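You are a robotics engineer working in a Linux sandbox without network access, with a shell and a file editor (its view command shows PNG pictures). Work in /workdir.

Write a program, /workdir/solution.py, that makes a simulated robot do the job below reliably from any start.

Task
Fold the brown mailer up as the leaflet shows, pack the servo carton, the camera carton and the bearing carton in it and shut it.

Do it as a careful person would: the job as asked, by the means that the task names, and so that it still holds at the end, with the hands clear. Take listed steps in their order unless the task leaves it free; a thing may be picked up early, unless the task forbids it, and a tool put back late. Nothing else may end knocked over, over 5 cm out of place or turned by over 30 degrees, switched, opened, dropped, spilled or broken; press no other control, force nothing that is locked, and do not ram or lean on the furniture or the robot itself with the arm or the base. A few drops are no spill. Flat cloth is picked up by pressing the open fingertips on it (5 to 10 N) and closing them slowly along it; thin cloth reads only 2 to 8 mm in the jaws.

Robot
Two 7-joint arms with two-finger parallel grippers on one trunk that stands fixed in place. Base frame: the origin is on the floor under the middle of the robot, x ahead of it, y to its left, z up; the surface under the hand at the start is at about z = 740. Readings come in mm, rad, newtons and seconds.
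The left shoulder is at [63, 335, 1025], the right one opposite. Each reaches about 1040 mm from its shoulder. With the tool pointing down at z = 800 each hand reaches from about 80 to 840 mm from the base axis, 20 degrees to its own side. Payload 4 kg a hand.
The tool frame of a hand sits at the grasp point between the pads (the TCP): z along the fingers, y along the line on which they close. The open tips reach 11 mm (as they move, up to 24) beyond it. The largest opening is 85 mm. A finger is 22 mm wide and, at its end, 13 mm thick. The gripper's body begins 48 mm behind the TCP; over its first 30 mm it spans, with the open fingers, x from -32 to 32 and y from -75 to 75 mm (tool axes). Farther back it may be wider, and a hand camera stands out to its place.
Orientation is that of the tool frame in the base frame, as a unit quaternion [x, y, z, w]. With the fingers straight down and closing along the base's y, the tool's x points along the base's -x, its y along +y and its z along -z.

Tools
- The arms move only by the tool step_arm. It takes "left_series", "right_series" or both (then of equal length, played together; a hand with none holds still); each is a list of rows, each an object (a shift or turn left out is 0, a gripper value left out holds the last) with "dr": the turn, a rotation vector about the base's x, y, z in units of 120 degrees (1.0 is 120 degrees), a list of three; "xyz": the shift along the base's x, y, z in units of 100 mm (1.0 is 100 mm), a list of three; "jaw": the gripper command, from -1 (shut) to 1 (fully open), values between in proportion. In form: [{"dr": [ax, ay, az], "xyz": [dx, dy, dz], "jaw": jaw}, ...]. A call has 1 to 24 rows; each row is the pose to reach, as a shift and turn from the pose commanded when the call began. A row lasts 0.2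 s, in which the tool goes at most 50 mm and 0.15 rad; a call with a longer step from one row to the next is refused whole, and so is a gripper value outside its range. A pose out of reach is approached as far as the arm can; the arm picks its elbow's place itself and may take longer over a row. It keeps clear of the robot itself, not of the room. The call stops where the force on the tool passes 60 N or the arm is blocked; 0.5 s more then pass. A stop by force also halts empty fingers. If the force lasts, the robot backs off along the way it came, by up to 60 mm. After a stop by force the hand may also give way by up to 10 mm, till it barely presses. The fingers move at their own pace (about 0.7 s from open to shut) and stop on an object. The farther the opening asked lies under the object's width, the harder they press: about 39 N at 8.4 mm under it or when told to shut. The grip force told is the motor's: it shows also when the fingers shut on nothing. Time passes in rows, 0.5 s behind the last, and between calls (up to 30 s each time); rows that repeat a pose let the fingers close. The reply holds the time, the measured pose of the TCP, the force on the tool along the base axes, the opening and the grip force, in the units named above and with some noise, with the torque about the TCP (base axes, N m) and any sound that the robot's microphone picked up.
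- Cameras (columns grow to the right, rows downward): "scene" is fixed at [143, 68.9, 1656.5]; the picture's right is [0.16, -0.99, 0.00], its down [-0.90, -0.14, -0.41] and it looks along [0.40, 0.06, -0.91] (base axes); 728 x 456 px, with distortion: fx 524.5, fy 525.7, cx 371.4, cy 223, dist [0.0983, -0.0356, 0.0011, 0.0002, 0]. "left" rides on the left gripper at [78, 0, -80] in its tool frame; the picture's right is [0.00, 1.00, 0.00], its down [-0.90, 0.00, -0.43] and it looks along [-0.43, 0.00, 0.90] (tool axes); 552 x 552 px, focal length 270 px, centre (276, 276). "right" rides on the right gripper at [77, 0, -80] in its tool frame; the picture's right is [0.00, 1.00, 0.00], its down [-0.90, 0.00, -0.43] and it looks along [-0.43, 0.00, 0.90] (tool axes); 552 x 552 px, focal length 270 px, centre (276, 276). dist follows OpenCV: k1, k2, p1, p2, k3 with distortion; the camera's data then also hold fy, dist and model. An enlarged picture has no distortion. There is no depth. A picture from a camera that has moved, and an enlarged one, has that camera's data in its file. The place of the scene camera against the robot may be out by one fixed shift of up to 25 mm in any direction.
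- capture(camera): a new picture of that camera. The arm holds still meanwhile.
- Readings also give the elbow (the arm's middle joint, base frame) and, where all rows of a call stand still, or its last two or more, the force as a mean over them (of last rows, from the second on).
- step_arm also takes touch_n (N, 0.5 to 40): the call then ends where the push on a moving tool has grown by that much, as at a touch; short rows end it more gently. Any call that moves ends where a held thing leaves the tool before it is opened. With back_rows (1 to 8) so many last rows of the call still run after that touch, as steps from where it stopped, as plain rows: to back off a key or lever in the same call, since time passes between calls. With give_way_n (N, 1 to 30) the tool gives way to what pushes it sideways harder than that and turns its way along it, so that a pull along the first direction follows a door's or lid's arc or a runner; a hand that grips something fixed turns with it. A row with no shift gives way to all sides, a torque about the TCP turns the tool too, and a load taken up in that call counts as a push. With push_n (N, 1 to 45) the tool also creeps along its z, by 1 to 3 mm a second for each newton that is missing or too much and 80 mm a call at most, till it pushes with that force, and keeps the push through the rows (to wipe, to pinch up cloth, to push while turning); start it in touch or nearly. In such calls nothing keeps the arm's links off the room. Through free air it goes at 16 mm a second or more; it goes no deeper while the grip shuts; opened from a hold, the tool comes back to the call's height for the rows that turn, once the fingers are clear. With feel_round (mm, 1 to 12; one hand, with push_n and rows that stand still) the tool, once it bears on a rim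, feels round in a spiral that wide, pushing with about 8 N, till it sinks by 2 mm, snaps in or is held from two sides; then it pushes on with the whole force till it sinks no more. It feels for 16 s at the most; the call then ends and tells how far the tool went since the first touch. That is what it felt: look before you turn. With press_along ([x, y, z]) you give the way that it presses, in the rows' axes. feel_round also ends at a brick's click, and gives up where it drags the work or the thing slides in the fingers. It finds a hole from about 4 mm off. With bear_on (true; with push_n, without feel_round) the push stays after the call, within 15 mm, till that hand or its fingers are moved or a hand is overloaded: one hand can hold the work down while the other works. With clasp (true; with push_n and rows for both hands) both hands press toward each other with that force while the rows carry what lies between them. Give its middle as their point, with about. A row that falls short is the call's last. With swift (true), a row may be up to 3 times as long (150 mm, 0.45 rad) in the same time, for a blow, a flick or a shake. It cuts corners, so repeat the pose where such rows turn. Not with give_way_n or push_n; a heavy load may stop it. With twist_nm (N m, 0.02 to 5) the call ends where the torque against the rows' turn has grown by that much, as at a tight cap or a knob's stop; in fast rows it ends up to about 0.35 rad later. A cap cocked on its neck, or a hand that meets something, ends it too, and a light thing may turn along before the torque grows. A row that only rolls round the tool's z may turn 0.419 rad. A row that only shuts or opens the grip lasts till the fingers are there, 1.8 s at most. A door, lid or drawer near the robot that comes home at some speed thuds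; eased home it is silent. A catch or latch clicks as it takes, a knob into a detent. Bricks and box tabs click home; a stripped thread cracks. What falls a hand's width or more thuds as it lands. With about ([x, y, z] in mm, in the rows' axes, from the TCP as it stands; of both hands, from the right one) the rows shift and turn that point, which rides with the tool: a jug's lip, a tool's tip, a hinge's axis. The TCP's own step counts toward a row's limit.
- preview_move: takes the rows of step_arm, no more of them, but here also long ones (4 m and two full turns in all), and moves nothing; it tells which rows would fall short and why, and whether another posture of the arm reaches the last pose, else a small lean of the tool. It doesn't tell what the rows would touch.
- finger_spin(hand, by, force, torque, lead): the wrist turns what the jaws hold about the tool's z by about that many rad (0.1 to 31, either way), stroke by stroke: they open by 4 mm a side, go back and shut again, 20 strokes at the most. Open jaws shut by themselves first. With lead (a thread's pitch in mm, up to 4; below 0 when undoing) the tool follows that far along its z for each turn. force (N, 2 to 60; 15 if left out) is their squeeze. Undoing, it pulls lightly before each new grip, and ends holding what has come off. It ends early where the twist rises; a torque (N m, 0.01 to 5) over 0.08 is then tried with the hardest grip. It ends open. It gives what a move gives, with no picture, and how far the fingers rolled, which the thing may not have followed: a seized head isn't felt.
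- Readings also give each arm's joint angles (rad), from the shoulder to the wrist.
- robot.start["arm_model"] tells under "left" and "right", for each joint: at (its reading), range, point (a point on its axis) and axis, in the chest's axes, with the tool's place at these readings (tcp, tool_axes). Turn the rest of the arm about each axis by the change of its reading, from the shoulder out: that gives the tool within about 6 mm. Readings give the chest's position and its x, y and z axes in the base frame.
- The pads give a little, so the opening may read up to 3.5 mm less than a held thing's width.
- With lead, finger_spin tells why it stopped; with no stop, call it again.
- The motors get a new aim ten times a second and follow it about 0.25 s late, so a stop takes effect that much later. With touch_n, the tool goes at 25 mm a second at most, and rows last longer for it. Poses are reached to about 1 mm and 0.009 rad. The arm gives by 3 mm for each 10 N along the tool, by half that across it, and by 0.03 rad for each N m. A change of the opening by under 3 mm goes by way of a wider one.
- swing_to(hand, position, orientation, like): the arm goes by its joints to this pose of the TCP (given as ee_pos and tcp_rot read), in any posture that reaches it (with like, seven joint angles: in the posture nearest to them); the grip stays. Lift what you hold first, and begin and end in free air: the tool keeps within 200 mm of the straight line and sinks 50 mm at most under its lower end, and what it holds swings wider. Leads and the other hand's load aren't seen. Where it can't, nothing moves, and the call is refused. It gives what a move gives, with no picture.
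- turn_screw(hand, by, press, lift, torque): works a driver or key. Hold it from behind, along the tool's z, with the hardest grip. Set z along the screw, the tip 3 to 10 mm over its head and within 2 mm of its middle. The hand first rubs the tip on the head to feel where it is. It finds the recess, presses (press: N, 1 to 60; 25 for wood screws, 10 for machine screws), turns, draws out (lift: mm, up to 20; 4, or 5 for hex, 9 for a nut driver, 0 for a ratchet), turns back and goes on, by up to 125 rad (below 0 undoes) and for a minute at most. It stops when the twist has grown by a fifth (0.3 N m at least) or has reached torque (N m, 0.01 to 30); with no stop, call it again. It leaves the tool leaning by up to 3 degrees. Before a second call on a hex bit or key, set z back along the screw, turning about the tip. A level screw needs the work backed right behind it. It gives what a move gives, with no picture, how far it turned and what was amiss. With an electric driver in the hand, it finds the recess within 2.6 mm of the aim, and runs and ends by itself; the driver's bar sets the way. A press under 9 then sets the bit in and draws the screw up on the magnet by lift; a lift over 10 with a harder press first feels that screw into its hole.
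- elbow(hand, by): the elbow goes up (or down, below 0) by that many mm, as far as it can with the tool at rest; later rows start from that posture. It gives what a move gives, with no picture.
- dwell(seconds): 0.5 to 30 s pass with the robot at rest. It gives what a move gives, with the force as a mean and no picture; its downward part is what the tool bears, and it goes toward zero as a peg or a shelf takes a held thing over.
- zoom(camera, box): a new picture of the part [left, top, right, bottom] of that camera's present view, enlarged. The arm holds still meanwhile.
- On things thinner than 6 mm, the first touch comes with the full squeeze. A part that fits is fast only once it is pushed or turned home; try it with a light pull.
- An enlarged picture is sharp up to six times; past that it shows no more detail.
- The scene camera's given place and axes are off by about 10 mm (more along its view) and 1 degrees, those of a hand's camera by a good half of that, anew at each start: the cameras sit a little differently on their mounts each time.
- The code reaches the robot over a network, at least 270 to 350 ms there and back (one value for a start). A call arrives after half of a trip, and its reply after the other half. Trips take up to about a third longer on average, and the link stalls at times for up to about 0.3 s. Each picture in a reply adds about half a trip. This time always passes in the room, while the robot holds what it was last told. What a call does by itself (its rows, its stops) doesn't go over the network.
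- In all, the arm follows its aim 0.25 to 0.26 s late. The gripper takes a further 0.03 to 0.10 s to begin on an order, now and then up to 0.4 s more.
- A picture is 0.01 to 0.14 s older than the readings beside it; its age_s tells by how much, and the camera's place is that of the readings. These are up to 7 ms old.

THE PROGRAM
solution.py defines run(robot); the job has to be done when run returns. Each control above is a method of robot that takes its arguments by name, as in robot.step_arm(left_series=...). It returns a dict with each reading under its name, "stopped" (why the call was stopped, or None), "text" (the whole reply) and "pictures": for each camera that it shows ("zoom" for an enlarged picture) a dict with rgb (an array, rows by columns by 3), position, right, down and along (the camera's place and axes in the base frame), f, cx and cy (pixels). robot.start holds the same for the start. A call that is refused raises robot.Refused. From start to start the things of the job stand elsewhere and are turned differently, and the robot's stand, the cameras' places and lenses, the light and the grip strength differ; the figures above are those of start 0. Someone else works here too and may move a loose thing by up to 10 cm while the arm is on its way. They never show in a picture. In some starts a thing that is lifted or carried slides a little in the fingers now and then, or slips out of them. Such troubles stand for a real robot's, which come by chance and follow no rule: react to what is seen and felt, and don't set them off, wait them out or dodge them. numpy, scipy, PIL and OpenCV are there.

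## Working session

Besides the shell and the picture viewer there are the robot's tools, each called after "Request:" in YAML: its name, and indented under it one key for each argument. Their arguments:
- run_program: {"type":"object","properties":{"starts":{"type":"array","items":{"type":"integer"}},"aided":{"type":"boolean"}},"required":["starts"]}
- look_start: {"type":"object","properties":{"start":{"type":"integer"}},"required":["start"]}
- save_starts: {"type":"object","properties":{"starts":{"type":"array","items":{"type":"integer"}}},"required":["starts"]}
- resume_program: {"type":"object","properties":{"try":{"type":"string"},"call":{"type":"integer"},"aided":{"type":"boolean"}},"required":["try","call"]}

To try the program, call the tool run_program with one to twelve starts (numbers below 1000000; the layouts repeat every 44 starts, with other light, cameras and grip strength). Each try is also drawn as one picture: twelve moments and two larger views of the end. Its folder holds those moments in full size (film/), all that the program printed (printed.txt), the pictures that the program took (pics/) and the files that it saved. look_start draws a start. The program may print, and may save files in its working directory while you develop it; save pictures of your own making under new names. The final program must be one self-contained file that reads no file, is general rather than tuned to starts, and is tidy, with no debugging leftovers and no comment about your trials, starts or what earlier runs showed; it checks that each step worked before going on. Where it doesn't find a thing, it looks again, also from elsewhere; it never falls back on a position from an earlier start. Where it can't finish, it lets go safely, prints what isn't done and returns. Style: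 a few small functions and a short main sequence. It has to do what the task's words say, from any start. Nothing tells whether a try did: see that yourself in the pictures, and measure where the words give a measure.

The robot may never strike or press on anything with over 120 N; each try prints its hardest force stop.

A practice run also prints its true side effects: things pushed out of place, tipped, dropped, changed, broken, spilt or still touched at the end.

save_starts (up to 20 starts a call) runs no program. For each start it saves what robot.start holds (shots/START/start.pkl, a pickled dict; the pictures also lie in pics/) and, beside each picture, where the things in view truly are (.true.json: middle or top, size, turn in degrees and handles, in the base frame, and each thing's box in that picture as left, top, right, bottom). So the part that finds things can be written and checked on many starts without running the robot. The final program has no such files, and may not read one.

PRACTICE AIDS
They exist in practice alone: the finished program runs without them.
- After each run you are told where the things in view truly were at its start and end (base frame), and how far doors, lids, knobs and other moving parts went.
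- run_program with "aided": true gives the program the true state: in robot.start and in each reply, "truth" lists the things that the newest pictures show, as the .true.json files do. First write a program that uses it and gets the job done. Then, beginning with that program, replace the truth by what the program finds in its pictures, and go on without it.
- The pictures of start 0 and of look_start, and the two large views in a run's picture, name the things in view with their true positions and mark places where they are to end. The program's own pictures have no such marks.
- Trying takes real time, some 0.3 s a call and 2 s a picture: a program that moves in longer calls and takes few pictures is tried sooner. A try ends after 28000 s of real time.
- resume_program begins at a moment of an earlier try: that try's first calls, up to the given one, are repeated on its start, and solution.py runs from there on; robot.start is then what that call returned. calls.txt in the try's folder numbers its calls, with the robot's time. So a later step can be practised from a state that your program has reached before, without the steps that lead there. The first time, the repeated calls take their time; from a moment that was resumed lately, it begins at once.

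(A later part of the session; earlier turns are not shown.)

```bash
cd /workdir; cat dev/src/c_hands.py dev/src/d_plan.py dev/src/e_look.py
```

```text
# ---------------------------------------------------------------- moving

UPPER_ARM, FOREARM = 421, 314


def tip_length(gap):
    """How far the fingertips reach beyond the tool's origin."""
    return np.interp(gap, [0, 21, 43, 64, 85], [24.1, 24.1, 22, 17.9, 11.2])


def tool_axes(q):
    return turn((-q[4], q[3], 0)) @ turn((0, 0, q[5])) @ np.diag([1, -1, -1])


def wrist(q):
    return q[:3] - 334 * tool_axes(q)[:, 2]


def shoulder(side):
    return vec(60, 335 * side, 1025) - TABLE


def arm_line(side, q, out=70):
    """Shoulder, elbow, wrist and fingertips at this pose, with the elbow swung out by this angle."""
    reach = wrist(q) - shoulder(side)
    length, ahead = np.clip(np.linalg.norm(reach), 200, 730), unit(reach)
    along = (length ** 2 + UPPER_ARM ** 2 - FOREARM ** 2) / (2 * length)
    aside = turn(-side * out * ahead) @ unit(vec(0, 0, 1) - ahead[2] * ahead)
    elbow = shoulder(side) + along * ahead + np.sqrt(UPPER_ARM ** 2 - along ** 2) * aside
    return np.array([shoulder(side), elbow, wrist(q), q[:3]])


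def posture(side, q):
    """The joint angles at this pose, with the elbow out so far that the wrist can roll both ways."""
    def joints(out):
        links = np.array([(0, 0, 1), *map(unit, np.diff(arm_line(side, q, out), axis=0))])
        hinges = [vec(0, 1, 0), *np.cross(links[:-1], links[1:]), -tool_axes(q)[:, 1]]
        twists = [np.arctan2(np.cross(a, b) @ link, a @ b) for a, b, link in zip(hinges, hinges[1:], links)]
        bends = np.arccos((links[:-1] * links[1:]).sum(1))
        return np.degrees(np.insert(twists * vec(-side, side, side, side), (1, 2, 3), bends))
    return min(map(joints, (70, 80, 90, 55, 40)), key=lambda angles: max(abs(angles[6]), 165))


class Hand:
    """One arm, moved through fingertip poses."""

    def __init__(self, rig, name):
        self.rig, self.name, self.side = rig, name, SIDE[name]
        self.other = None
        self.bearing, self.post = 0, None
        self.load, self.taken_at = None, None
        self.aim = pose(0, 0, 0, gap=min(self.reading('opening'), 85))
        self.sync()

    def reading(self, key):
        return self.rig.reply[f'{self.name}_{key}']

    def joints(self):
        return np.degrees(self.reading('joint angles'))

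    def force(self):
        return vec(*(self.rig.reply.get(f'{self.name}_mean force') or self.reading('wrist_force')))

    def is_free(self):
        return np.linalg.norm(self.force()) < 2.5

    def tool_frame(self, q):
        axes = tool_axes(q)
        return q[:3] + self.origin() - axes[:, 2] * tip_length(q[6]), axes

    def origin(self):
        return TABLE + self.rig.cameras[self.name].error[6:]

    def measured(self):
        axes = Rotation.from_quat(self.reading('tcp_rot')).as_matrix()
        back, gap = -axes[:, 2], self.aim[6]
        slant = max(np.hypot(*back[:2]), 1e-9)
        lean = back[:2] / slant * np.degrees(np.arctan2(slant, back[2]))
        x, y, _ = turn((-lean[1], lean[0], 0)).T @ axes[:, 0]
        tip = self.reading('ee_pos') - self.origin() - back * tip_length(gap)
        return pose(*tip, *lean, np.degrees(np.arctan2(y, x)), gap)

    def is_at(self, q, within=6):
        return abs(wrap(self.measured() - q))[:6].max() < within

    def sync(self):
        self.aim = self.measured()

    def rows(self, way, mm):
        """The way cut into steps of at most so many mm."""
        rows, start = [], self.aim
        for end in way:
            end = pose(*end[:5], start[5] + wrap(end[5] - start[5]), end[6])
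            length = np.linalg.norm(self.tool_frame(end)[0] - self.tool_frame(start)[0])
            angle = np.hypot(*(end - start)[3:5]) + abs(end - start)[5]
            rows += list(np.linspace(start, end, int(max(length / mm, angle / 8)) + 2)[1:])
            start = end
        return rows

    def play(self, rows, **options):
        origin, axes = self.tool_frame(self.aim)
        series = [{'xyz': list((position - origin) / 100),
                   'dr': list(Rotation.from_matrix(turned @ axes.T).as_rotvec(degrees=True) / 120),
                   'jaw': float(np.clip(q[6] / 42.5 - 1, -1, 1))}
                  for q, (position, turned) in zip(rows, map(self.tool_frame, rows))]
        self.aim = rows[-1]
        return self.rig.call('step_arm', **{f'{self.name}_series': series}, **options)['stopped']

    def move(self, *way, mm=45, rest=0, sync=True):
        """Goes through the poses and rests for so many rows. With sync off, the way goes on
        from the pose last asked for, which keeps up a push."""
        if sync and self.is_free():
            self.sync()
        rows = self.rows(way, mm)
        rows += rows[-1:] * max(rest, mm > 30)
        stops = 0
        while rows:
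            some, rows = rows[:24], rows[24:]
            why = self.play(some)
            if why:
                self.sync()
                self.check_grip()
                stops += 1
                row = re.search(r'row (\d+)', why)
                if stops > 3 or not row or not ('held thing' in why or self.other.name in why):
                    raise Failed(f'the {self.name} hand was {why}')
                rows = self.rows(some[int(row.group(1)) - 1:] + rows, 45)
            self.other.keep_bearing(renew=bool(why))
        if self.is_free() and not self.is_at(self.aim, 4):
            self.sync()

    def lower(self, q):
        """Goes down to this pose, or to just over what the fingers or their load meet before."""
        if self.play(self.rows([q], 5), touch_n=6):
            self.sync()
            self.move(self.aim + shift(z=2 + .3 * self.force()[2]), sync=False)
            self.sync()

    def check_grip(self):
        if self.load and abs(self.reading('opening') - self.taken_at[6]) > 4:
            self.rig.cartons[self.load].spot[:2] = self.aim[:2]
            raise Failed(f'the {self.load} carton is not in the fingers')

    def placed(self, q):
        """A pose that is given in the mailer's frame, mirrored for the right hand."""
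        return self.rig.mailer.at(*(q * vec(1, self.side, 1, 1, self.side, self.side, 1)))

    def work(self, *way, sync=False, **options):
        self.move(*map(self.placed, way), sync=sync, **options)

    def rise(self, height):
        self.sync()
        if self.aim[2] < height - 3:
            self.move(self.aim + shift(z=height - self.aim[2]))

    def travel(self, q, height=0):
        """Goes to a pose by way of this height, and there takes the posture that suits the pose."""
        self.let_go()
        self.rise(height or q[2])
        end = q + shift(z=max(height - q[2], 0))
        joints = posture(self.side, end)
        if abs(joints - self.joints())[6] > 110:
            self.unwind(joints[6])
        self.move(end)
        if not self.is_at(end):
            self.move(end, rest=2)
        if not self.is_at(end):
            raise Failed(f'the {self.name} hand falls short of its aim')
        if abs(joints - self.joints()).max() > 15:
            self.swing(end)
        if height > q[2]:
            self.move(q)

    def swing(self, q):
        """Goes to a pose in free air and to its usual posture, however the arm was wound before."""
        position, axes = self.tool_frame(q)
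        self.rig.call('swing_to', hand=self.name, position=list(position), like=list(np.radians(posture(self.side, q))),
                      orientation=list(Rotation.from_matrix(axes).as_quat()))
        self.sync()

    def unwind(self, roll):
        """Rolls the wrist to this angle; where there is no room for that, nearer to the shoulder."""
        for _ in range(3):
            by = self.side * (posture(self.side, self.aim)[6] - roll)
            try:
                return self.swing(self.aim + pose(0, 0, 0, azimuth=by))
            except Failed:
                self.move(self.aim + shift(*90 * unit(shoulder(self.side)[:2] - self.aim[:2]), 15))

    def lower_elbow(self):
        """Takes the elbow well out, which keeps the wrist from straightening."""
        by = TABLE[2] + arm_line(self.side, self.aim, 85)[1, 2] - self.reading('elbow')[2]
        if by < -30:
            self.rig.call('elbow', hand=self.name, by=by)

    def bear(self, force):
        """Presses down, and keeps pressing while the other hand works."""
        self.play([self.aim] * 6, push_n=force, press_along=[0, 0, -1], bear_on=True)
        self.bearing = force

    def keep_bearing(self, renew=False):
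        if self.bearing and (renew or self.force()[2] < .6 * self.bearing):
            self.sync()
            if self.aim[2] < self.post[2] - 10:
                raise Failed(f'the {self.name} hand has slipped off the mailer')
            self.bear(self.bearing)

    def let_go(self):
        """Takes the fingers straight up from what they press on."""
        if self.bearing:
            self.bearing, self.post = 0, None
            self.rig.call('step_arm', **{f'{self.name}_series': [{'xyz': [0, 0, .4]}]})
            self.sync()

    def view(self):
        return self.rig.view(self.name)


class Rig:
    """The robot, its newest readings and what it knows of the mailer."""

    def __init__(self, robot):
        self.robot, self.reply = robot, robot.start
        self.cameras = {name: Camera() for name in ('left', 'right', 'scene')}
        self.left, self.right = self.hands = Hand(self, 'left'), Hand(self, 'right')
        self.left.other, self.right.other = self.right, self.left
        self.mailer, self.cartons, self.table, self.station = Mailer(0, 0, 0), {}, None, None
        self.clicks = 0

    def call(self, tool, **arguments):
        try:
            reply = getattr(self.robot, tool)(**arguments)
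        except self.robot.Refused as why:
            raise Failed(f'{tool} was refused: {why}') from None
        if 'left_ee_pos' in reply:
            self.reply = reply
        self.clicks += 'click' in reply['text']
        return reply

    def wait(self, seconds):
        self.call('dwell', seconds=seconds)

    def view(self, camera):
        return View(self.call('capture', camera=camera)['pictures'][camera], self.cameras[camera])


# ---------------------------------------------------------------- choosing where to work

def strain(side, poses, spots):
    """By how many mm these poses in the mailer's frame lie beyond an arm's easy reach."""
    wrists = place([wrist(pose(*q)) for q in poses], spots)
    reach = np.linalg.norm(wrists - shoulder(side), axis=-1)
    return np.max([265 - reach, reach - 700, 175 - wrists[..., 0], 0 * reach], 0).max(-1)


class Table:
    """Where things can stand on the mat, and where the blank has room, which is also off its front edge."""

    def __init__(self, mat, front):
        self.mat = filled(mat, 21)
        self.support = depth_in(self.mat)
        self.room = depth_in(self.mat | (abs(MAP[..., 0] - (front + 180) / 2) < (front - 140) / 2))
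        self.sides_place = place_for_sides(self)
        self.back_place = place_for_back(self, self.sides_place)

    @staticmethod
    def lack(depth, points, spots):
        """By how many mm these points in the mailer's frame lack 8 mm of this support or room."""
        found = read(depth, cells(place([(x, y, 0) for x, y in points], np.reshape(spots, (-1, 3)))), True)
        return np.maximum(8 - found, 0).max(1)


BLANK_CORNERS = [(x, s * y) for s in (1, -1) for x, y in (
    (-112, 100), (-94, 132), (-46, 213), (0, 214), (46, 213), (120, 130), (187, 129), (260, 66), (266, 0))]


def place_for_sides(table):
    """Where the sides are folded and the mailer is packed and shut."""
    spots = grid(range(430, 530, 5), range(60, 280, 5), (8, 12, 16))
    cost = (table.lack(table.support, [(-52, 87), (-52, -87), (-24, 238), (-24, -238)], spots)
            + table.lack(table.room, [(50, 214), (50, -214), (150, 130), (150, -130), (130, 0)], spots)
            + strain(1, [(33, 82, 15, -37)], spots)
            + strain(-1, [(19, -10, 80, -8), (-9, 16, 80, -8), (94, -15, 150, 0, -22), (-22, -15, 124, 0, -8)], spots)
            + table.lack(table.support, [(-60, -345), (60, -345)], spots) * .15
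            + abs(spots - (465, 145, 12)) @ (.08, .03, .3))
    return spots[cost.argmin()]


def place_for_back(table, near):
    """Where the back wall is raised, which needs room beyond the tuck."""
    spots = grid(range(320, 480, 5), range(40, 290, 10), range(0, 50, 5))
    cost = (table.lack(table.support, [(-45, 87), (-45, -87), (-30, -190), (300, -30), (300, 50)], spots)
            + table.lack(table.room, BLANK_CORNERS, spots)
            + strain(1, [(284, 10, 0), (-98, 15, 108, -26)], spots)
            + strain(-1, [(5, -10, 0), (0, -190, 0, 0, -25)], spots)
            + abs(spots - (430, near[1], 5)) @ (.03, .05, .1))
    return spots[cost.argmin()]


def way_between(table, start, end):
    """Places through which the blank gets from one place to another, brushing against the least."""
    def way(bow, turning):
        share = np.linspace(0, 1, 13)[:, None]
        middles = np.array([place([(60, 0, 0)], spot)[0, :2] for spot in (start, end)])
        middle = middles[0] + share * (middles[1] - middles[0]) + sin(180 * share) * bow
        yaw = start[2] + share * turning
        return np.hstack([middle - 60 * np.hstack([cos(yaw), sin(yaw)]), yaw])

    def cost(option):
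        spots = way(*option)
        return (table.lack(table.room, BLANK_CORNERS, spots).sum() + table.lack(table.support, [(30, 0)], spots).sum()
                + strain(-1, [(-53, 0, 50)], spots).max() + .05 * np.hypot(*option[0]) + .2 * abs(option[1]))

    short = wrap(end[2] - start[2])
    turnings = [short, short - 360 * np.sign(short)] if abs(short) > 90 else [short]
    return way(*min(itertools.product(grid(range(-100, 61, 20), range(-100, 101, 20)), turnings), key=cost))


def crowding(hand, work, hold):
    """By how many mm the arms come too near each other at these poses in the mailer's frame."""
    lines = [arm_line(side, hand.rig.mailer.at(*q)) for side, q in ((hand.side, work), (-hand.side, hold))]
    ones, others = (np.linspace(line[:-1], line[1:], 12).reshape(-1, 3) for line in lines)
    return max(140 - np.linalg.norm(ones[:, None] - others, axis=2).min(), 0)


def roles_for_front(rig):
    """The hand that folds the front wall, and the pose in which the other holds the blank meanwhile."""
    def post(y, lean):
        return pose(0, y, 2 + 11 * sin(lean), 0, lean * np.sign(y), 90 * np.sign(y), 65)

    def cost(option):
        hand, y, lean = option
        s, spot = np.sign(y), rig.mailer.spot
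        lifting = [(pose(x, -30 * s, z), pose(30, -27 * s, 0, 4, 18 * s)) for x, z in ((-130, 0), (-130, 90), (-70, 50))]
        sweeping = [(pose(x, -45 * s, z), post(y, lean)) for x, z in ((-120, 20), (-50, 50), (-20, 25))]
        return (sum(strain(hand.side, [work], spot) + strain(-hand.side, [hold], spot) + crowding(hand, work, hold)
                    for work, hold in lifting + sweeping)
                + 3 * rig.table.lack(rig.table.support, [(-40, y * 1.05), (40, y * 1.05)], spot)[0]
                - .1 * abs(y) + .1 * lean)

    hand, y, lean = min(itertools.product(rig.hands, (180, -180, 150, -150), (0, 20)), key=cost)
    return hand, post(-hand.side * y, lean)


def easy_azimuth(hand, poses):
    """The azimuth, as near 180 as may be, that keeps the wrist off its stop at these poses."""
    def winding(azimuth):
        return max(158, *[abs(posture(hand.side, hand.placed(pose(*q[:3], azimuth=azimuth)))[6]) for q in poses])

    return min((180, 165, 195, 150, 210), key=winding)


def parking(table, cartons, spots):
    """New places for the cartons that lie where the blank goes on these spots or the hands work."""
    blank = np.array([(x, y, 0) for x, y in BLANK_CORNERS[:9] + BLANK_CORNERS[:8:-1]])
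    hands = (place(grid((-170, -110), (-50, 50), [0])[[0, 1, 3, 2]], spots[0]),
             place(grid((-100, 100), (-245, 245), [0])[[0, 1, 3, 2]], spots[-1]))
    clear = -depth_in(patches([*place(blank, spots), *hands]))
    reach = np.linalg.norm(MAP + (0, 0, 345) - shoulder(-1), axis=2)
    ease = np.min([clear - 40, table.support - 28, 700 - reach, reach - 280, MAP[..., 0] - 230], 0)
    places, moves = {name: carton.spot for name, carton in cartons.items()}, {}
    for name in sorted(places, key=lambda name: ease.flat[distance_to(places[name]).argmin()]):
        here = distance_to(places[name])
        apart = np.min([distance_to(spot) for other, spot in places.items() if other != name], 0) - 80
        if min(apart.flat[here.argmin()], clear.flat[here.argmin()] - 40, 700 - reach.flat[here.argmin()]) < 0:
            best = (np.minimum(np.minimum(ease, apart), 12) - .02 * here).argmax()
            places[name] = moves[name] = MAP.reshape(-1, 3)[best]
    return moves


# ---------------------------------------------------------------- finding things

OVERLOOK = pose(60, 20, 250, 0, 25, gap=85)  # from here a hand sees into the mailer, over its upright lid
LOOKOUT = pose(110, 100, 150, 0, 35, -90)  # from here it sees the mailer's back and side
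NEARBY = grid(range(-120, 121, 8), range(-120, 121, 8), range(-32, 33, 4))
ANYWHERE = grid(range(220, 660, 12), range(-100, 420, 12), range(-180, 180, 6))


def home(hand):
    return pose(370, 185 + 285 * hand.side, 280, gap=85)


def views_around(hand):
    """Pictures of the table from three sides."""
    s, views = hand.side, []
    for q in (pose(420, 130 + 110 * s, 150, 0, 25 * s, 180, 85), pose(430, 130 - 20 * s, 230, 0, 0, -90 * s, 85),
              pose(520, 130 + 150 * s, 260, -15, 0, 0, 85)):
        hand.travel(q)
        views.append(hand.view())
    hand.travel(home(hand))
    return views


def survey(rig):
    """Finds the blank, calibrates the cameras on it, and maps the mat."""
    rig.cameras = {name: Camera() for name in rig.cameras}
    for hand in rig.hands:
        hand.swing(home(hand))
    views = [rig.view('scene'), *views_around(rig.left), *views_around(rig.right)]
    mailer = rig.mailer = Mailer(0, 0, 0)
    mailer.spot = search(views[0:1] + views[2::3], mailer, ANYWHERE)
    if fit(views, mailer, list(rig.cameras.values()), (24, 20, 14, 14, 8, 8, 4, 3, 3))[0] < .7:
        raise Failed('the blank is not found')
    learn_casts(views, mailer)
    rig.table = Table(*mat_seen(views, mailer))


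def locate(rig, views, spot):
    """Takes the mailer's place from these views if they show it well near this spot."""
    trial = Mailer(*spot, rig.mailer.angles)
    trial.expected = rig.mailer.expected
    matched, doubt = fit(views, trial)
    if matched < .5 or doubt > 2.5:
        return False
    rig.mailer.spot, rig.mailer.angles = trial.spot, trial.angles
    return True


def look(rig, views):
    """Updates the mailer's place: from the first view if that will do, else by a search in all cameras."""
    if not locate(rig, views[:1], rig.mailer.spot):
        views = views + [rig.view(name) for name, camera in rig.cameras.items()
                         if camera not in [view.camera for view in views]]
        if not any(locate(rig, views, search(views, rig.mailer, spots))
                   for spots in (rig.mailer.spot + NEARBY, ANYWHERE)):
            raise Failed('the mailer is not seen')


def approach(hand, q, height=0):
    """Brings the hand over a pose in the mailer's frame, and looks where the mailer is now."""
    rig, q = hand.rig, q + shift(z=max(height - q[2], 0))
    before = rig.mailer.spot
    hand.travel(hand.placed(q))
    view = hand.view()
    look(rig, [view])
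    if not rig.mailer.near(before, 20, 6):
        raise Failed('the mailer has been moved')
    if not rig.mailer.near(before, 3, 1):
        hand.work(q)
    return view


def confirm(hand, crease, usual, least, steady=False):
    """Looks at a crease that has been folded; fails if it stands at less than the least angle.
    With steady, it also fails if the mailer has slid away from the folding finger."""
    rig, before = hand.rig, hand.rig.mailer.spot
    views = [hand.view(), rig.view('scene')]
    rig.mailer.expect({crease: usual}, 5)
    with contextlib.suppress(Failed):
        look(rig, views)
    rig.mailer.expect({crease: likeliest_angle(views, rig.mailer, rig.table, crease, usual)}, 5)
    look(rig, views)
    if rig.mailer.angles[crease] < least:
        raise Failed(f'the {crease} crease stands at {rig.mailer.angles[crease]:.0f} degrees')
    if steady and not rig.mailer.near(before, 9, 5):
        raise Failed('the mailer has slid away')


def seek_carton(hand, name, views):
    """Updates a carton's place from these views, or else from further ones."""
    rig = hand.rig
    likely = (rig.table.support > -30) * (distance_to(shoulder(hand.side)) < 850)
    if name in rig.cartons:
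        likely = likely * np.where(distance_to(rig.cartons[name].spot) < 130, 1, .6)
    carton = find_carton(views, rig.mailer, name, likely)
    for x, y in ((360, -100), (480, 100), (480, -200), (330, 200)):
        if carton is None:
            hand.travel(pose(x, y, 280, gap=85))
            carton = find_carton([hand.view()], rig.mailer, name, likely)
    if carton is None:
        raise Failed(f'the {name} carton is not found')
    rig.cartons[name] = carton
```

```bash
cd /workdir; cat dev/src/f_cartons.py dev/src/h_main.py
```

```text
# ---------------------------------------------------------------- handling the cartons

def direction_to(hand, spot):
    x, y = spot[:2] - shoulder(hand.side)[:2]
    return np.degrees(np.arctan2(y, x))


def obstruction(mailer, q):
    """How many edge points of the mailer's upright panels lie where the open hand is at this pose."""
    rim = place(mailer.rim(), mailer.spot)
    x, y, z = ((rim[rim[:, 2] > 25] - q[:3]) @ tool_axes(q)).T
    fingers, body = (abs(x) < 18) & (abs(y) < 75) & (z < 0), (abs(x) < 45) & (abs(y) < 85) & (z < -55)
    return (fingers | body | (abs(x - 70) < 40) & (abs(y) < 35) & (z < -70)).sum()


def grip_on(hand, name, any_side):
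    """The easiest pose in which to grip a carton; its gap is the carton's width there."""
    def cost(option):
        quarter, lean = option
        off = wrap(yaw + 90 * quarter - direction_to(hand, vec(x, y)))
        return (abs(off + 20) + lean + 4 * strain(hand.side, [grip(*option)], (0, 0, 0))
                + 50 * obstruction(hand.rig.mailer, grip(*option)))

    def grip(quarter, lean):
        return Frame(x, y, yaw + 90 * quarter).at(0, 0, height - 10.5, -lean, gap=(width, length)[quarter % 2])

    length, width, height = CARTONS[name]
    x, y, yaw = hand.rig.cartons[name].spot
    quarters = range(0, 4, 1 if any_side or length == width else 2)
    return grip(*min(itertools.product(quarters, (8, 16, 24, 32) if any_side else [14]), key=cost))


def is_packed(rig, name):
    return rig.mailer.angles['left outer'] > 80 and (abs(rig.mailer.local(rig.cartons[name].spot)) < (50, 85)).all()


def pick(hand, name, any_side=False):
    """Takes a carton up, once it is seen to lie still from high up and from close above."""
    cartons, still = hand.rig.cartons, 0
    for _ in range(8):
        before = cartons[name].spot
        hand.travel(with_gap(grip_on(hand, name, any_side), 85) + shift(z=30 if still else 85))
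        seek_carton(hand, name, [hand.view()])
        if is_packed(hand.rig, name):
            raise Failed(f'the {name} carton has fallen into the mailer')
        still = still + 1 if cartons[name].near(before, 12, 360) else 0
        if still == 2:
            break
    else:
        raise Failed(f'the {name} carton does not stay in its place')
    grip = grip_on(hand, name, any_side)
    hand.travel(with_gap(grip, grip[6] + 18) + shift(z=25))
    hand.move(with_gap(grip, grip[6] + 18), mm=10)
    hand.move(with_gap(grip, grip[6] - 10), rest=3)
    hand.load, hand.taken_at = name, grip
    hand.check_grip()
    hand.rise(grip[2] + 40)
    hand.check_grip()


def set_down(hand, q):
    """Lowers the held carton to this pose and lets go of it."""
    width = hand.reading('opening')
    hand.move(with_gap(q, width - 10) + shift(z=22), mm=20)
    hand.check_grip()
    hand.load = None
    hand.lower(with_gap(q, width - 10))
    hand.move(with_gap(hand.aim, width + 5), rest=2, sync=False)
    hand.rise(40)


def park(hand, name, spot):
    pick(hand, name, any_side=True)
    z, lean = hand.taken_at[2] + .5, np.hypot(*hand.taken_at[3:5])
    q = Frame(*spot[:2], direction_to(hand, spot) - 15).at(0, 0, z, -lean, gap=hand.aim[6])
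    hand.travel(q + shift(z=40))
    set_down(hand, q)
    hand.rise(90)
    hand.rig.cartons[name] = Frame(*spot)


def make_room(rig):
    """Moves the cartons that lie where the mailer is to go."""
    hand, table = rig.right, rig.table
    for _ in range(5):
        go_home(hand)
        views = [hand.view()]
        for name in CARTONS:
            seek_carton(hand, name, views)
        ways = [way_between(table, *ends) for ends in ((rig.mailer.spot, table.back_place),
                                                       (table.back_place, table.sides_place))]
        moves = parking(table, rig.cartons, np.vstack(ways))
        if not moves:
            return
        for name, spot in moves.items():
            park(hand, name, spot)
    raise Failed('the cartons stay in the way')


def find_packed(hand, name):
    """A carton's x, y and turn in the mailer's frame."""
    rig, view = hand.rig, approach(hand, OVERLOOK)
    floor = patches([place([(-40, -70, 0), (40, -70, 0), (40, 70, 0), (-40, 70, 0)], rig.mailer.spot)])
    carton = find_carton([view], rig.mailer, name, floor)
    if carton is None:
        rig.cartons[name] = Frame(*rig.mailer.at(-100, 0, 0)[:3])
        raise Failed(f'the {name} carton is not in the mailer')
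    rig.cartons[name] = carton
    return *rig.mailer.local(carton.spot), wrap(carton.spot[2] - rig.mailer.spot[2], 90)


def fetch(hand, name, y):
    """Carries a carton low over the table to the mailer's front, where it is easy to take up again if it slips."""
    rig, mailer = hand.rig, hand.rig.mailer
    if hand.aim[2] > 200:
        hand.travel(hand.placed(pose(-20, 250, 240, gap=85)))
    easier_place = parking(rig.table, rig.cartons, [mailer.spot]).get(name)
    if easier_place is not None and mailer.local(rig.cartons[name].spot)[0] > -60:
        park(hand, name, easier_place)
    pick(hand, name)
    (here_x, here_y), z, held = mailer.local(hand.aim[:3]), hand.aim[2], hand.aim[6]
    if hand.side * here_y > 110:
        hand.travel(hand.placed(pose(np.clip(here_x, -96, -20), 220, z, -14, gap=held)))
        hand.work(pose(-96, 150, z, -14, gap=held))
    hand.travel(mailer.at(-96, y, z, -14, gap=held))
    approach(hand, pose(-96, hand.side * y, 85, -14, gap=held))
    hand.check_grip()


def straighten(hand, name, seen, x, y):
    """Closes the fingers on a packed carton that lies amiss, which turns it square, and slides it to x, y."""
    mailer, (length, width, _) = hand.rig.mailer, CARTONS[name]
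    wide = min(width + length * abs(sin(seen[2])) + 14, 75)
    over = mailer.at(max(seen[0], -24), np.clip(seen[1], -23, 23), 0, -8, gap=wide)
    hand.travel(over + shift(z=100), 240)
    hand.move(over + shift(z=50), mm=20)
    hand.lower(over + shift(z=6))
    hand.move(with_gap(hand.aim, width - 6), rest=3, sync=False)
    hand.move(mailer.at(x, y, hand.aim[2], -8, gap=width - 6), mm=8, sync=False)
    hand.move(with_gap(hand.aim, hand.reading('opening') + 5), rest=2, sync=False)
    hand.rise(40)
    hand.move(mailer.at(-15, 0, 100, -8, gap=hand.aim[6]))


def put_in(hand, name, x, y, z):
    """Sets a carton down in the mailer's middle, where the fingers have room to let go."""
    mailer = hand.rig.mailer
    retire(hand.other)
    if not is_packed(hand.rig, name):
        fetch(hand, name, y)
        hand.move(*[mailer.at(min(x, 8), y, height, -14, gap=hand.aim[6]) for height in (85, 60)], mm=25)
        set_down(hand, mailer.at(x, y, hand.taken_at[2] + z, -14))
        hand.move(mailer.at(-15, 0, 100, -14, gap=hand.aim[6]))
    for tries_left in (2, 1, 0):
        seen = find_packed(hand, name)
        if tries_left and (abs(seen - vec(x, y, 0)) > (6, 8, 10)).any():
            straighten(hand, name, seen, x, y)
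        else:
            return


def slide_aside(hand, name, side, offset, lean):
    """Pushes a packed carton along the floor till it lies near a side wall, which the wing must still pass."""
    def finger(y, z):
        return mailer.at(x + offset, side * y, z, lean)

    mailer, half = hand.rig.mailer, CARTONS[name][1] / 2
    x, y = mailer.local(hand.rig.cartons[name].spot)
    for _ in range(3):
        if side * y + half > 64:
            return
        start, end = side * y - half - 19, 55 - 2 * half
        hand.travel(mailer.at(-15, side * start, 100, lean), 240)
        hand.move(finger(start, 40), rest=1)
        hand.lower(finger(start, 9))
        hand.move(finger(end, hand.aim[2]), mm=8, rest=1)
        hand.move(finger(end - 3, hand.aim[2]), finger(end - 3, 40), mailer.at(-15, 0, 100, lean))
        x, y, _ = find_packed(hand, name)
    print(f'the {name} carton stays in the middle, so the next one will lie on it')


# ---------------------------------------------------------------- the job

def draw_back(hand):
    """Puts a held carton back, opens the fingers, draws them off the work and takes them home."""
    hand.let_go()
    held, hand.load = hand.load and hand.reading('opening') > hand.aim[6] + 4, None
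    if held:
        hand.travel(with_gap(hand.taken_at, hand.aim[6]) + shift(z=35), 100)
        set_down(hand, hand.taken_at + shift(z=1))
    hand.sync()
    q = with_gap(hand.aim, min(hand.reading('opening') + 12, 85))
    hand.move(q, rest=2)
    hand.move(q - shift(*tool_axes(q)[:, 2] * np.clip(200 - q[2], 0, 50)), mm=20)
    go_home(hand)


def back_off(rig):
    """Clears both hands of the work, the one that holds it down last."""
    for hand in sorted(rig.hands, key=lambda hand: hand.bearing):
        for clear in (draw_back, draw_back, lambda hand: hand.swing(home(hand))):
            try:
                clear(hand)
                break
            except Failed as why:
                print(f'backing off: {why}')


def attempt(rig, step, arguments):
    """Does a step with the mailer in its place; where that fails, backs off and tries again."""
    for tries_left in (4, 3, 2, 1, 0):
        try:
            if rig.station is not None:
                carry(rig.right, rig.station)
            return step(*arguments)
        except Failed as why:
            print(f'{step.__name__}: {why}')
            back_off(rig)
            if not tries_left:
                raise


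def move_on(rig):
    """Takes the mailer to the place for the next folds."""
    rig.station = rig.table.sides_place if rig.mailer.angles['back'] > 60 else rig.table.back_place
    carry(rig.right, rig.station)


def list_steps(rig):
    left, right = rig.hands
    return [
        (survey, rig), (make_room, rig), (raise_front, rig),
        (make_room, rig), (move_on, rig), (raise_back, left), (move_on, rig),
        (fold_ear, left, 'back'), (fold_ear, left, 'front'), (fold_ear, right, 'back'), (fold_ear, right, 'front'),
        (square_walls, right), (raise_side, right), (raise_side, left), (lock_side, left), (lock_side, right),
        (put_in, right, 'camera', 22, -10, 2.5), (slide_aside, right, 'camera', -1, 0, -14),
        (put_in, right, 'bearing', -9, 23, 2.5), (slide_aside, right, 'bearing', 1, -7, -8),
        (put_in, right, 'servo', 4, 4, 10.5),
        (fold_wing, left), (fold_tuck, right), (fold_wing, right), (shut, right), (square_ends, right)]


def run(robot):
    rig = Rig(robot)
    steps = list_steps(rig)
    for number, (step, *arguments) in enumerate(steps):
        try:
            attempt(rig, step, arguments)
        except Failed:
            print('Not done:', ', '.join(step.__name__ for step, *_ in steps[number:]))
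            return
    print('The mailer is folded, packed and shut.')
```

```bash
cd /workdir; cat dev/src/g_fold.py
```

```text
# ---------------------------------------------------------------- folding

def retire(hand):
    """Takes a hand out of the other's way, to the side of the mailer."""
    hand.let_go()
    q = hand.placed(pose(-20, 220, 140, 0, 10))
    if not hand.is_at(q, 15):
        hand.travel(q)


def hold(hand, post, height, force=24):
    """Holds the mailer down with the fingertips at this pose."""
    if not np.array_equal(hand.post, post):
        hand.let_go()
        approach(hand, post, height)
        hand.work(post + shift(z=8), mm=25, sync=True)
        hand.work(post, mm=4)
        hand.bear(force)
        hand.post = post
    hand.keep_bearing()


def hold_floor(hand):
    if not hand.bearing:
        retire(hand.other)
    hold(hand, pose(-8, 15, 5, -4, 15), 130, 34)


def hold_ridge(hand):
    """Takes a fresh hold on the top of a side wall, clear of the lid's way."""
    def astride(x, y, z):
        return pose(x, y, z, 0, 18, 90, 40)

    if not hand.bearing:
        retire(hand.other)
        retire(hand)
        hand.travel(hand.placed(astride(-25, 220, 140)))
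        approach(hand, astride(-25, 105, 100))
        hand.work(astride(-25, 92, 69), mm=25)
    hand.let_go()
    hold(hand, astride(-15, 92, 61), 69, 30)


def lift_edge(hand, edge, out, length, azimuth):
    """Bends a flat panel up by pushing its free edge toward its crease and raising it along an arc."""
    def arc(angle, push):
        inward = length * (1 - cos(angle)) + push * cos(angle) - 11
        height = (length - .3 * push) * sin(angle) - sink * cos(angle)
        return pose(*(edge - vec(*out) * inward), height, azimuth=azimuth)

    push, sink = -7, 1.5
    approach(hand, arc(0, push), 90)
    hand.work(arc(0, push) + shift(z=7), mm=25, rest=1, sync=True)
    hand.sync()
    for _ in range(13):
        hand.work(arc(0, push), mm=3, rest=2)
        against, bearing = hand.force()[:2] @ hand.rig.mailer.along(out[0], out[1] * hand.side), hand.force()[2]
        if against > 13 and (bearing > 3 or sink == 5):
            break
        sink = min(sink + np.clip(6 - bearing, 0, 5) / 3, 5)
        if bearing > 2 or (sink == 5 and push > -7):
            push = np.clip(push + np.clip(15 - against, 0, 7) / 1.2, 5, 22)
        elif sink == 5:  # the table ends short of the finger, so it feels for it closer to the panel
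            push, sink = -2, 1.5
            hand.work(arc(0, -7) + shift(z=6), arc(0, push) + shift(z=6), mm=5, rest=1)
    hand.work(*[arc(angle, push) for angle in range(3, 61, 3)])
    hand.work(arc(60, -5), arc(30, -25))


def raise_front(rig):
    """Lifts the front wall's edge, then sweeps the wall well past upright so that it stays up."""
    def sweep(angle):
        x = 62 + 46 * cos(angle) + sin(angle) + 15 * max(cos(angle), 0)
        return pose(-x, 45 * s, 1 + 46 * sin(angle) - cos(angle), azimuth=azimuth)

    hand, post = roles_for_front(rig)
    s = np.sign(post[1])
    if rig.mailer.angles['front'] < 20:
        hold(hand.other, pose(30, -27 * s, 6, 4, 18 * s, 0), 90, 34)
        lift_edge(hand, (-112, 30 * s), (-1, 0), 61, 180)
        confirm(hand, 'front', 25, 20)
    azimuth = easy_azimuth(hand, [(-130, 45 * s, 20), (-70, 45 * s, 50), (0, 45 * s, 130)])
    hold(hand.other, post, 45)
    approach(hand, sweep(22) + shift(x=-8), 60)
    hand.work(sweep(22) + shift(x=-8), mm=25, sync=True)
    hand.work(*map(sweep, range(24, 143, 6)), rest=2)
    hand.work(sweep(143), sweep(148))
    rig.wait(15)
    hand.work(*map(sweep, (140, 125, 110, 95, 80, 70)))
    hand.rise(105)
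    hand.work(pose(0, 45 * s, 130, azimuth=azimuth, gap=60))
    rig.mailer.expect({'left front ear': -8, 'right front ear': -8}, 4)
    confirm(hand, 'front', 85, 68)
    clear_hands(rig)


def go_home(hand):
    hand.travel(home(hand), max(hand.rig.mailer.rim()[:, 2].max() + 30, 110))


def clear_hands(rig):
    """Takes both hands home, the one that holds the mailer down last."""
    for hand in sorted(rig.hands, key=lambda hand: hand.bearing):
        go_home(hand)


def carry(hand, spot):
    """Drags the mailer to this place, a quarter turn at a time: by its front wall, or by a locked side."""
    rig = hand.rig
    for _ in range(5):
        if rig.mailer.near(spot, 20, 5):
            return
        clear_hands(rig)
        way = way_between(rig.table, rig.mailer.spot, spot)
        way = [Frame(*step) for step in way if abs(step[2] - way[0, 2]) < 100]
        s = min((1, -1), key=lambda s: abs(posture(hand.side, way[len(way) // 2].at(-53, 0, 42, azimuth=90 * s))[6]))
        locked = rig.mailer.angles[f'{hand.name} outer'] > 80
        pinch = pose(-28, 84.5 * hand.side, 44, -14) if locked else pose(-53, -35 * s, 42, azimuth=90 * s)
        mirrored = pinch * (1, hand.side, 1, 1, 1, hand.side, 1)
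        approach(hand, with_gap(mirrored, 45), 100)
        hand.work(with_gap(mirrored, 45), mm=25, sync=True)
        hand.work(mirrored, rest=3)
        hand.work(mirrored + shift(z=8))
        hand.move(*[step.at(*pinch + shift(z=8)) for step in way[1:]], way[-1].at(*pinch), mm=20, sync=False)
        hand.move(way[-1].at(*with_gap(pinch, 30)), rest=2)
        hand.rise(110)
        rig.mailer.spot = way[-1].spot
        look(rig, [hand.view()])
    raise Failed('the mailer does not stay where it is put')


def raise_back(hand):
    """Lifts the tuck, pinches it and swings the lid with the back wall well past upright."""
    def arc(angle, gap=0):
        lean = -np.clip((angle - 85) / 2.2, 0, 26)
        radius = 160.2 + np.interp(angle, [0, 10, 45, 95, 135], [0, 2, 0, 0, 5])
        return pose(51 + radius * cos(angle) + 27 * sin(lean), 15, 1 + radius * sin(angle) + 27 * cos(lean),
                    lean, 0, -90, gap)

    rig, angles = hand.rig, hand.rig.mailer.angles
    first = np.clip(angles['back'] + .6 * angles['lid'], 0, 85)
    straddle = arc(first, 60) + shift(x=27 * cos(first), z=-17 * cos(first))
    if first + angles['tuck'] < 23:
        hold(hand.other, pose(5, -12, 5, -4, 15), 90, 34)
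        lift_edge(hand, (266, 10), (1, 0), 54.6, 180)
        confirm(hand, 'tuck', 28, 23)
    hold(hand.other, pose(0, 190, 6.6, 0, 25, -90, 65), 90)
    approach(hand, straddle, straddle[2] + 90)
    hand.work(straddle, mm=25, sync=True)
    hand.work(arc(first, 60), mm=5)
    hand.work(arc(first), rest=3)
    hand.work(*[arc(angle) for angle in (3, 6, 9, 12, 16, *range(20, 143, 7), 144, 149) if angle > first])
    rig.wait(20)
    hand.work(*map(arc, range(132, 84, -7)))
    hand.work(arc(86, 60), rest=2, sync=True)
    hand.rise(245)
    hand.work(pose(-10, 15, 245, azimuth=-90, gap=60))
    rig.mailer.expect({'lid': 7, 'tuck': 0, 'left wing': 0, 'right wing': 0}, 4)
    confirm(hand, 'back', 82, 72)
    clear_hands(rig)


def fold_ear(hand, wall):
    """Sweeps the ear of the front or back wall in over the floor with a leaning finger."""
    def sweep(angle, off=1):
        out, inward = vec(0, 1), vec(-s * sin(82), 0)
        x, y = ((s * 54, 92.6) + (30 * cos(angle) + off * sin(angle)) * out
                + (30 * sin(angle) - off * cos(angle)) * inward)
        return pose(x + s * 11 * np.clip(3 * cos(angle), -1, 1), y, 17, 0, 45)

    s, crease = 1 if wall == 'back' else -1, f'{hand.name} {wall} ear'
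    hold_floor(hand.other)
    approach(hand, sweep(0, 19) + shift(y=50), 110)
    hand.work(sweep(0, 19) + shift(y=50, z=30), sweep(0, 19), sync=True)
    hand.lower_elbow()
    hand.work(*map(sweep, np.linspace(0, 155, 20)))
    hand.rig.wait(8)
    hand.work(*map(sweep, np.linspace(155, 90, 5)), sweep(90, 36))
    hand.work(sweep(90, 36) + shift(y=40, z=50), sync=True)
    hand.rig.mailer.expect({wall: 76}, 5)
    confirm(hand, crease, 88, 55, steady=True)


def square_walls(hand):
    """Pushes the front and back walls upright again, as folding the ears leans them out."""
    def tip(x, y, z):
        return pose(x, y, z, 0, 45)

    hold_floor(hand.other)
    approach(hand, tip(-88, 72, 90))
    hand.work(tip(-88, 72, 40), sync=True)
    hand.work(tip(-61, 72, 40), mm=6, rest=1)
    hand.work(tip(-88, 72, 40), tip(-88, 170, 70), tip(125, 190, 110), tip(125, 112, 110), sync=True)
    hand.work(tip(54, 112, 110), mm=10, rest=1, sync=True)
    hand.work(tip(100, 112, 110), tip(100, 190, 110), mm=15, sync=True)
    hand.rig.mailer.expect({'front': 86}, 3)
    retire(hand)
    confirm(hand, 'back', 82, 72)


def raise_side(hand):
    """Lifts the side's inner wall, pinches it and pulls the outer wall up by it."""
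    def arc(angle, gap=0):
        ridge = (angle + 90) / 2
        return pose(-10, 87.2 + 60.6 * cos(angle) + 5.4 * cos(ridge), 29 + 58.6 * sin(angle) + 5.4 * sin(ridge),
                    gap=gap)

    hold_floor(hand.other)
    if hand.rig.mailer.angles[f'{hand.name} inner'] < 18:
        lift_edge(hand, (-24, 212), (0, 1), 61.5, -90)
        confirm(hand, f'{hand.name} inner', 25, 18)
    approach(hand, pose(-10, 181, 11, gap=70), 70)
    hand.work(pose(-10, 181, 11, gap=70), mm=25, sync=True)
    hand.work(arc(0, 70), mm=5)
    hand.work(arc(0), rest=3)
    hand.work(*map(arc, range(5, 91, 5)), rest=2)
    hand.work(arc(75), arc(60), arc(60, 50), rest=2)
    hand.rise(140)
    retire(hand)
    confirm(hand, f'{hand.name} outer', 42, 30)


def roll_side(hand):
    """Pushes the side upright, and rolls the inner wall over the ears with one finger while
    the other backs the outer wall."""
    def fork(out, z, lean, gap=0):
        return pose(-8, 87.2 + out + gap / 2 * cos(lean), z - gap / 2 * sin(lean), 0, lean, gap=gap)

    def rolled(angle):
        lean, behind = np.interp(angle, [60, 90, 135, 170], [40, 30, 15, 0]), np.interp(angle, [40, 60], [11.3, 0])
        out = -5.4 * sin(angle / 2) - 35 * sin(angle) + cos(angle) + behind * cos(lean)
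        z = 61.6 + 5.4 * cos(angle / 2) + 35 * cos(angle) + sin(angle) - behind * sin(lean)
        room = np.interp(angle, [90, 135], [9, 1.5])
        return fork(out, z, lean, np.interp(angle, [15, 55], [0, 1]) * (room - out) / cos(lean))

    approach(hand, fork(135, 50, 40), 150)
    hand.work(fork(135, 50, 40), sync=True)
    hand.work(*[fork(10 + 101 * cos(angle), 101 * sin(angle) - 7, 40) for angle in range(35, 91, 5)], rest=1)
    hand.lower_elbow()
    hand.work(*map(rolled, np.linspace(4, 180, 48)), rest=1)
    hand.work(with_gap(rolled(180), 0), rest=3)
    hand.lower_elbow()


def lock_side(hand):
    """Rolls the side in, then presses its ridge down and squeezes it till the tab clicks into the floor."""
    def astride(x, z, lean, gap):
        return pose(x, 88.2 - gap / 2, z, lean, gap=gap)

    rig, clicks = hand.rig, hand.rig.clicks
    hold_floor(hand.other)
    roll_side(hand)
    hand.work(astride(-8, 28, 0, 16), astride(33, 32, -37, 16), astride(33, 22, -37, 12), rest=2)
    for z in range(14, 0, -3):
        hand.work(astride(33, z, -37, 12), mm=2, rest=2)
        if hand.force()[2] > 9:
            break
    for depth in (9, 12, 15):
        squeezed = astride(33, z, -37, 0) + shift(y=-3.7)
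        hand.work(astride(33, z, -37, 12), squeezed, rest=4)
        hand.work(squeezed - shift(z=depth), mm=2, rest=1)
        hand.work(astride(33, z - depth, -37, 13), rest=3)
        rig.wait(1)
        if rig.clicks > clicks:
            break
    hand.work(astride(33, 30, -37, 20), astride(-8, 90, 0, 30))
    retire(hand)
    locked = {'front ear': 90, 'back ear': 90, 'outer': 90, 'ridge': 85, 'inner': 95}
    locked = {f'{hand.name} {name}': angle for name, angle in locked.items()} | {'front': 86, 'back': 85}
    rig.mailer.expect(locked, 1)
    confirm(hand, f'{hand.name} outer', 90, 82)
    rig.mailer.expect(locked, .8)


# ---------------------------------------------------------------- shutting

def look_from_behind(hand):
    hold_ridge(hand.other)
    if not hand.is_at(hand.placed(LOOKOUT)):
        hand.travel(hand.placed(LOOKOUT + shift(y=90)))
    approach(hand, LOOKOUT)


def fold_tuck(hand):
    """Pinches the tuck of the upright lid from the side and turns it forward about its crease."""
    def pinch(angle, gap=0, y=58):
        return pose(58 - 26 * sin(angle), y, 161 + 26 * cos(angle), 0, 90, 90 - angle, gap)

    hold_ridge(hand.other)
    approach(hand, OVERLOOK)
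    hand.travel(hand.placed(pinch(0, 80, 150)), 240)
    hand.work(pinch(0, 80), mm=25, sync=True)
    hand.work(pinch(0), rest=3)
    hand.work(*map(pinch, range(4, 113, 6)), rest=1)
    hand.work(*map(pinch, range(104, 51, -6)))
    hand.work(pinch(56, 36), rest=2)
    hand.work(pinch(56, 36, 150), mm=25)
    hand.travel(hand.placed(OVERLOOK))
    confirm(hand, 'tuck', 52, 25)


def fold_wing(hand):
    """Bends a wing of the upright lid forward with one finger while the other backs the lid."""
    def fork(rear, out, gap):
        return pose(rear - gap / 2, 83.2 + out, 105, 0, 60, -90, gap)

    def push(angle):
        pad = (np.interp(angle, [20, 45, 100, 130], (48, 45, 53, 57)) - 38 * sin(angle)
               + np.interp(angle, [75, 100, 130], [11.3, 0, -3]))
        gap = np.interp(angle, [20, 60], [0, 1]) * (np.interp(angle, [100, 140], [69, 58]) - pad)
        return fork(pad + gap, 38 * cos(angle) + sin(angle), gap)

    look_from_behind(hand)
    hand.travel(hand.placed(fork(105, 70, 0)))
    hand.work(fork(105, 38, 0), sync=True)
    hand.work(*map(push, np.linspace(0, 166, 41)), rest=1)
    hand.rig.wait(.5)
    hand.work(*map(push, np.linspace(158, 74, 10)), fork(77, 80, 50))
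    hand.work(LOOKOUT + shift(y=70), sync=True)
    hand.travel(hand.placed(LOOKOUT))
    confirm(hand, f'{hand.name} wing', 90, 75, steady=True)


def shut(hand):
    """Tips the lid forward, guides the tuck in behind the front wall and presses the lid down."""
    def on_lid(slope, along, lean, gap, off=1, tilt=8):
        x = 55 - along * cos(slope) + off * sin(slope) - gap / 2 * cos(lean)
        z = 61.6 + along * sin(slope) + off * cos(slope) + gap / 2 * sin(lean) + 11 * sin(tilt)
        return pose(x, 15, z, lean, tilt, -90, gap)

    def behind(slope, off=1):
        return on_lid(slope, 88, 0, 0, off + 11.3 * sin(slope), np.interp(slope, [45, 80], [8, 22]))

    rig = hand.rig
    look_from_behind(hand)
    rig.station = None
    rig.mailer.expect({'lid': 52}, 5)
    hand.work(behind(96, 17), mm=25)
    hand.work(*map(behind, np.linspace(96, 38, 15)), on_lid(32, 99, 0, 0), rest=1)
    hand.work(on_lid(37, 89, 0, 46), rest=3)
    hand.work(on_lid(37, 70, -18, 36), mm=3, rest=1)
    hand.work(*[on_lid(slope, 70, slope - 55, 36) for slope in range(35, 22, -2)], rest=1)
    hand.work(on_lid(18, 70, -18, 36), on_lid(14, 70, -5, 40), mm=3, rest=1)
    hand.other.let_go()
    hand.work(on_lid(11, 68, 0, 60), on_lid(7, 66, 0, 60), on_lid(-3, 66, 0, 60), mm=3, rest=2)
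    rig.wait(5)
    hand.travel(hand.placed(LOOKOUT))
    rig.mailer.expect({'tuck': 88}, 1.5)
    confirm(hand, 'lid', 92, 85)


def square_ends(hand):
    """Pushes the back and front walls of the shut mailer upright."""
    look_from_behind(hand)
    for off, on, lean in ((84, 63, 25), (-82, -61, 0)):
        clear, pressed = (pose(x, 30, 50, 0, lean, -90) for x in (off, on))
        hand.travel(hand.placed(clear), 110)
        hand.work(pressed, mm=4, rest=2)
        hand.work(clear)
    hand.travel(hand.placed(LOOKOUT))
    hand.rig.mailer.expect({'front': 90, 'back': 90}, 1.5)
    confirm(hand, 'lid', 92, 85)
    clear_hands(hand.rig)
```

```bash
cd /workdir; dev/mk final; ls runs | tail -15; W=220 dev/lg 071 'FAILED|STOP' | head -40; python3 dev/o14.py 071 | head -60
```

```text
1536 lines 22:38
070_start29
070_start30
070_start7
071_start19
071_start21
071_start30
071_start31
071_start32
071_start33
071_start34
071_start35
071_start39
071_start40
071_start41
071_start42
== 071_start19
== 071_start21
#99 STOP stopped in row 4 (right hand): the force on the tool passed its limit at 60 N (the readings are from [275  12  -1] F[17 -1  2] [ 3 13  3] F[-7 -9 36]
#163 FAILED the mailer has slid away [  1 178  68] F[0 0 0] [ -7 -14   2] F[  2 -13  34] [-75.  86. -87. 113.  53.  53. 143.] [  9.  83. -85.  84.  85.  71.  99.]
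#392 FAILED the camera carton is not in the fingers [-19 220 140] F[ 0  0 -1] [ 154 -339   45] F[0 0 0] [-65.  57. -94. 116.  53.  70. 121.] [-14.  71. -72.  76.  77.  69. 136.]
== 071_start30
== 071_start31
== 071_start32
== 071_start33
#104 FAILED the front crease stands at 27 degrees [ -1  45 132] F[0 0 0] [   0 -179    1] F[-2 -3 23] [-30.  54. -94. 121.  57.  75.  56.] [   9.   73.  -69.   81.   69.   73. -136.]
#132 FAILED the front crease stands at 27 degrees [  2  48 130] F[0 0 0] [   3 -181    0] F[-2 -4 24] [-30.  57. -96. 121.  59.  78.  54.] [   9.   74.  -70.   80.   69.   74. -137.]
== 071_start34
#419 STOP stopped in row 7 (right hand): the force on the tool changed by as much as was asked; the commanded  [-17 213 140] F[0 0 0] [-14 -15  15] F[ 0 -1  1]
== 071_start35
== 071_start39
== 071_start40
#39 FAILED the servo carton is not in the fingers [ 82 377 279] F[0 0 0] [ -91 -173   52] F[0 0 0] [ -78.   51. -110.  102.   47.   98.  146.] [ -5.  59. -77. 118.  73.  70.  51.]
== 071_start41
#427 STOP stopped in row 5 (right hand): the force on the tool changed by as much as was asked; the commanded  [-20 216 138] F[0 0 0] [-9 23 12] F[0 0 0]
== 071_start42
22:38
071_start19  Ba83 h 0, 0 m 0.1 | Fr85 h 1, 0 m-0.3 | Ba78 h 1, 0 m 0.1 | Fr77 h 0, 0 m 0.0
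071_start21  Ba83 h 4,-7 m-5.6 | Fr86 h 0, 1 m-0.1 | Ba66 h 0, 0 m 0.1 | Fr78 h 0, 0 m 0.1
071_start30  Ba83 h 0, 0 m 0.0 | Fr85 h 0, 1 m-0.1 | Ba76 h 0, 0 m 0.1 | Fr78 h 1, 0 m 0.2
071_start31  Ba84 h 1, 0 m 0.1 | Fr87 h 0, 0 m 0.2 | Ba77 h 0,-1 m 0.2 | Fr76 h 0, 0 m 0.1
071_start32  Ba84 h 0, 0 m-0.1 | Fr84 h 0, 0 m 0.2 | Ba76 h 0,-1 m 0.0 | Fr74 h 0, 0 m-0.1
071_start33  Ba84 h 0, 0 m 0.0 | Fr86 h 1,-4 m 0.4 | Ba76 h 0, 0 m 0.1 | Fr76 h 0, 0 m 0.0
071_start34  Ba84 h 0, 0 m 0.0 | Fr86 h 0, 0 m 0.0 | Ba79 h 0, 0 m 0.1 | Fr79 h 0, 0 m 0.0
071_start35  Ba83 h 1, 1 m 0.0 | Fr83 h 0, 0 m 0.0 | Ba77 h 0, 0 m 0.0 | Fr73 h 0,-1 m 0.2
071_start39  Ba83 h 0, 1 m 0.1 | Fr85 h 0, 0 m-0.2 | Ba76 h 0, 0 m 0.2 | Fr75 h 0, 0 m 0.0
071_start40  Ba84 h 0, 0 m 0.1 | Fr85 h 0, 1 m-0.2 | Ba77 h 0, 0 m 0.1 | Fr77 h 0, 0 m 0.1
071_start41  Ba83 h 0, 0 m 0.1 | Fr84 h 0, 0 m-0.1 | Ba76 h 0, 0 m 0.1 | Fr77 h 0, 0 m 0.1
071_start42  Ba83 h 3,-1 m-2.1 | Fr87 h 0, 0 m 0.0 | Ba75 h 0, 0 m 0.3 | Fr77 h 0,-1 m 0.1
```

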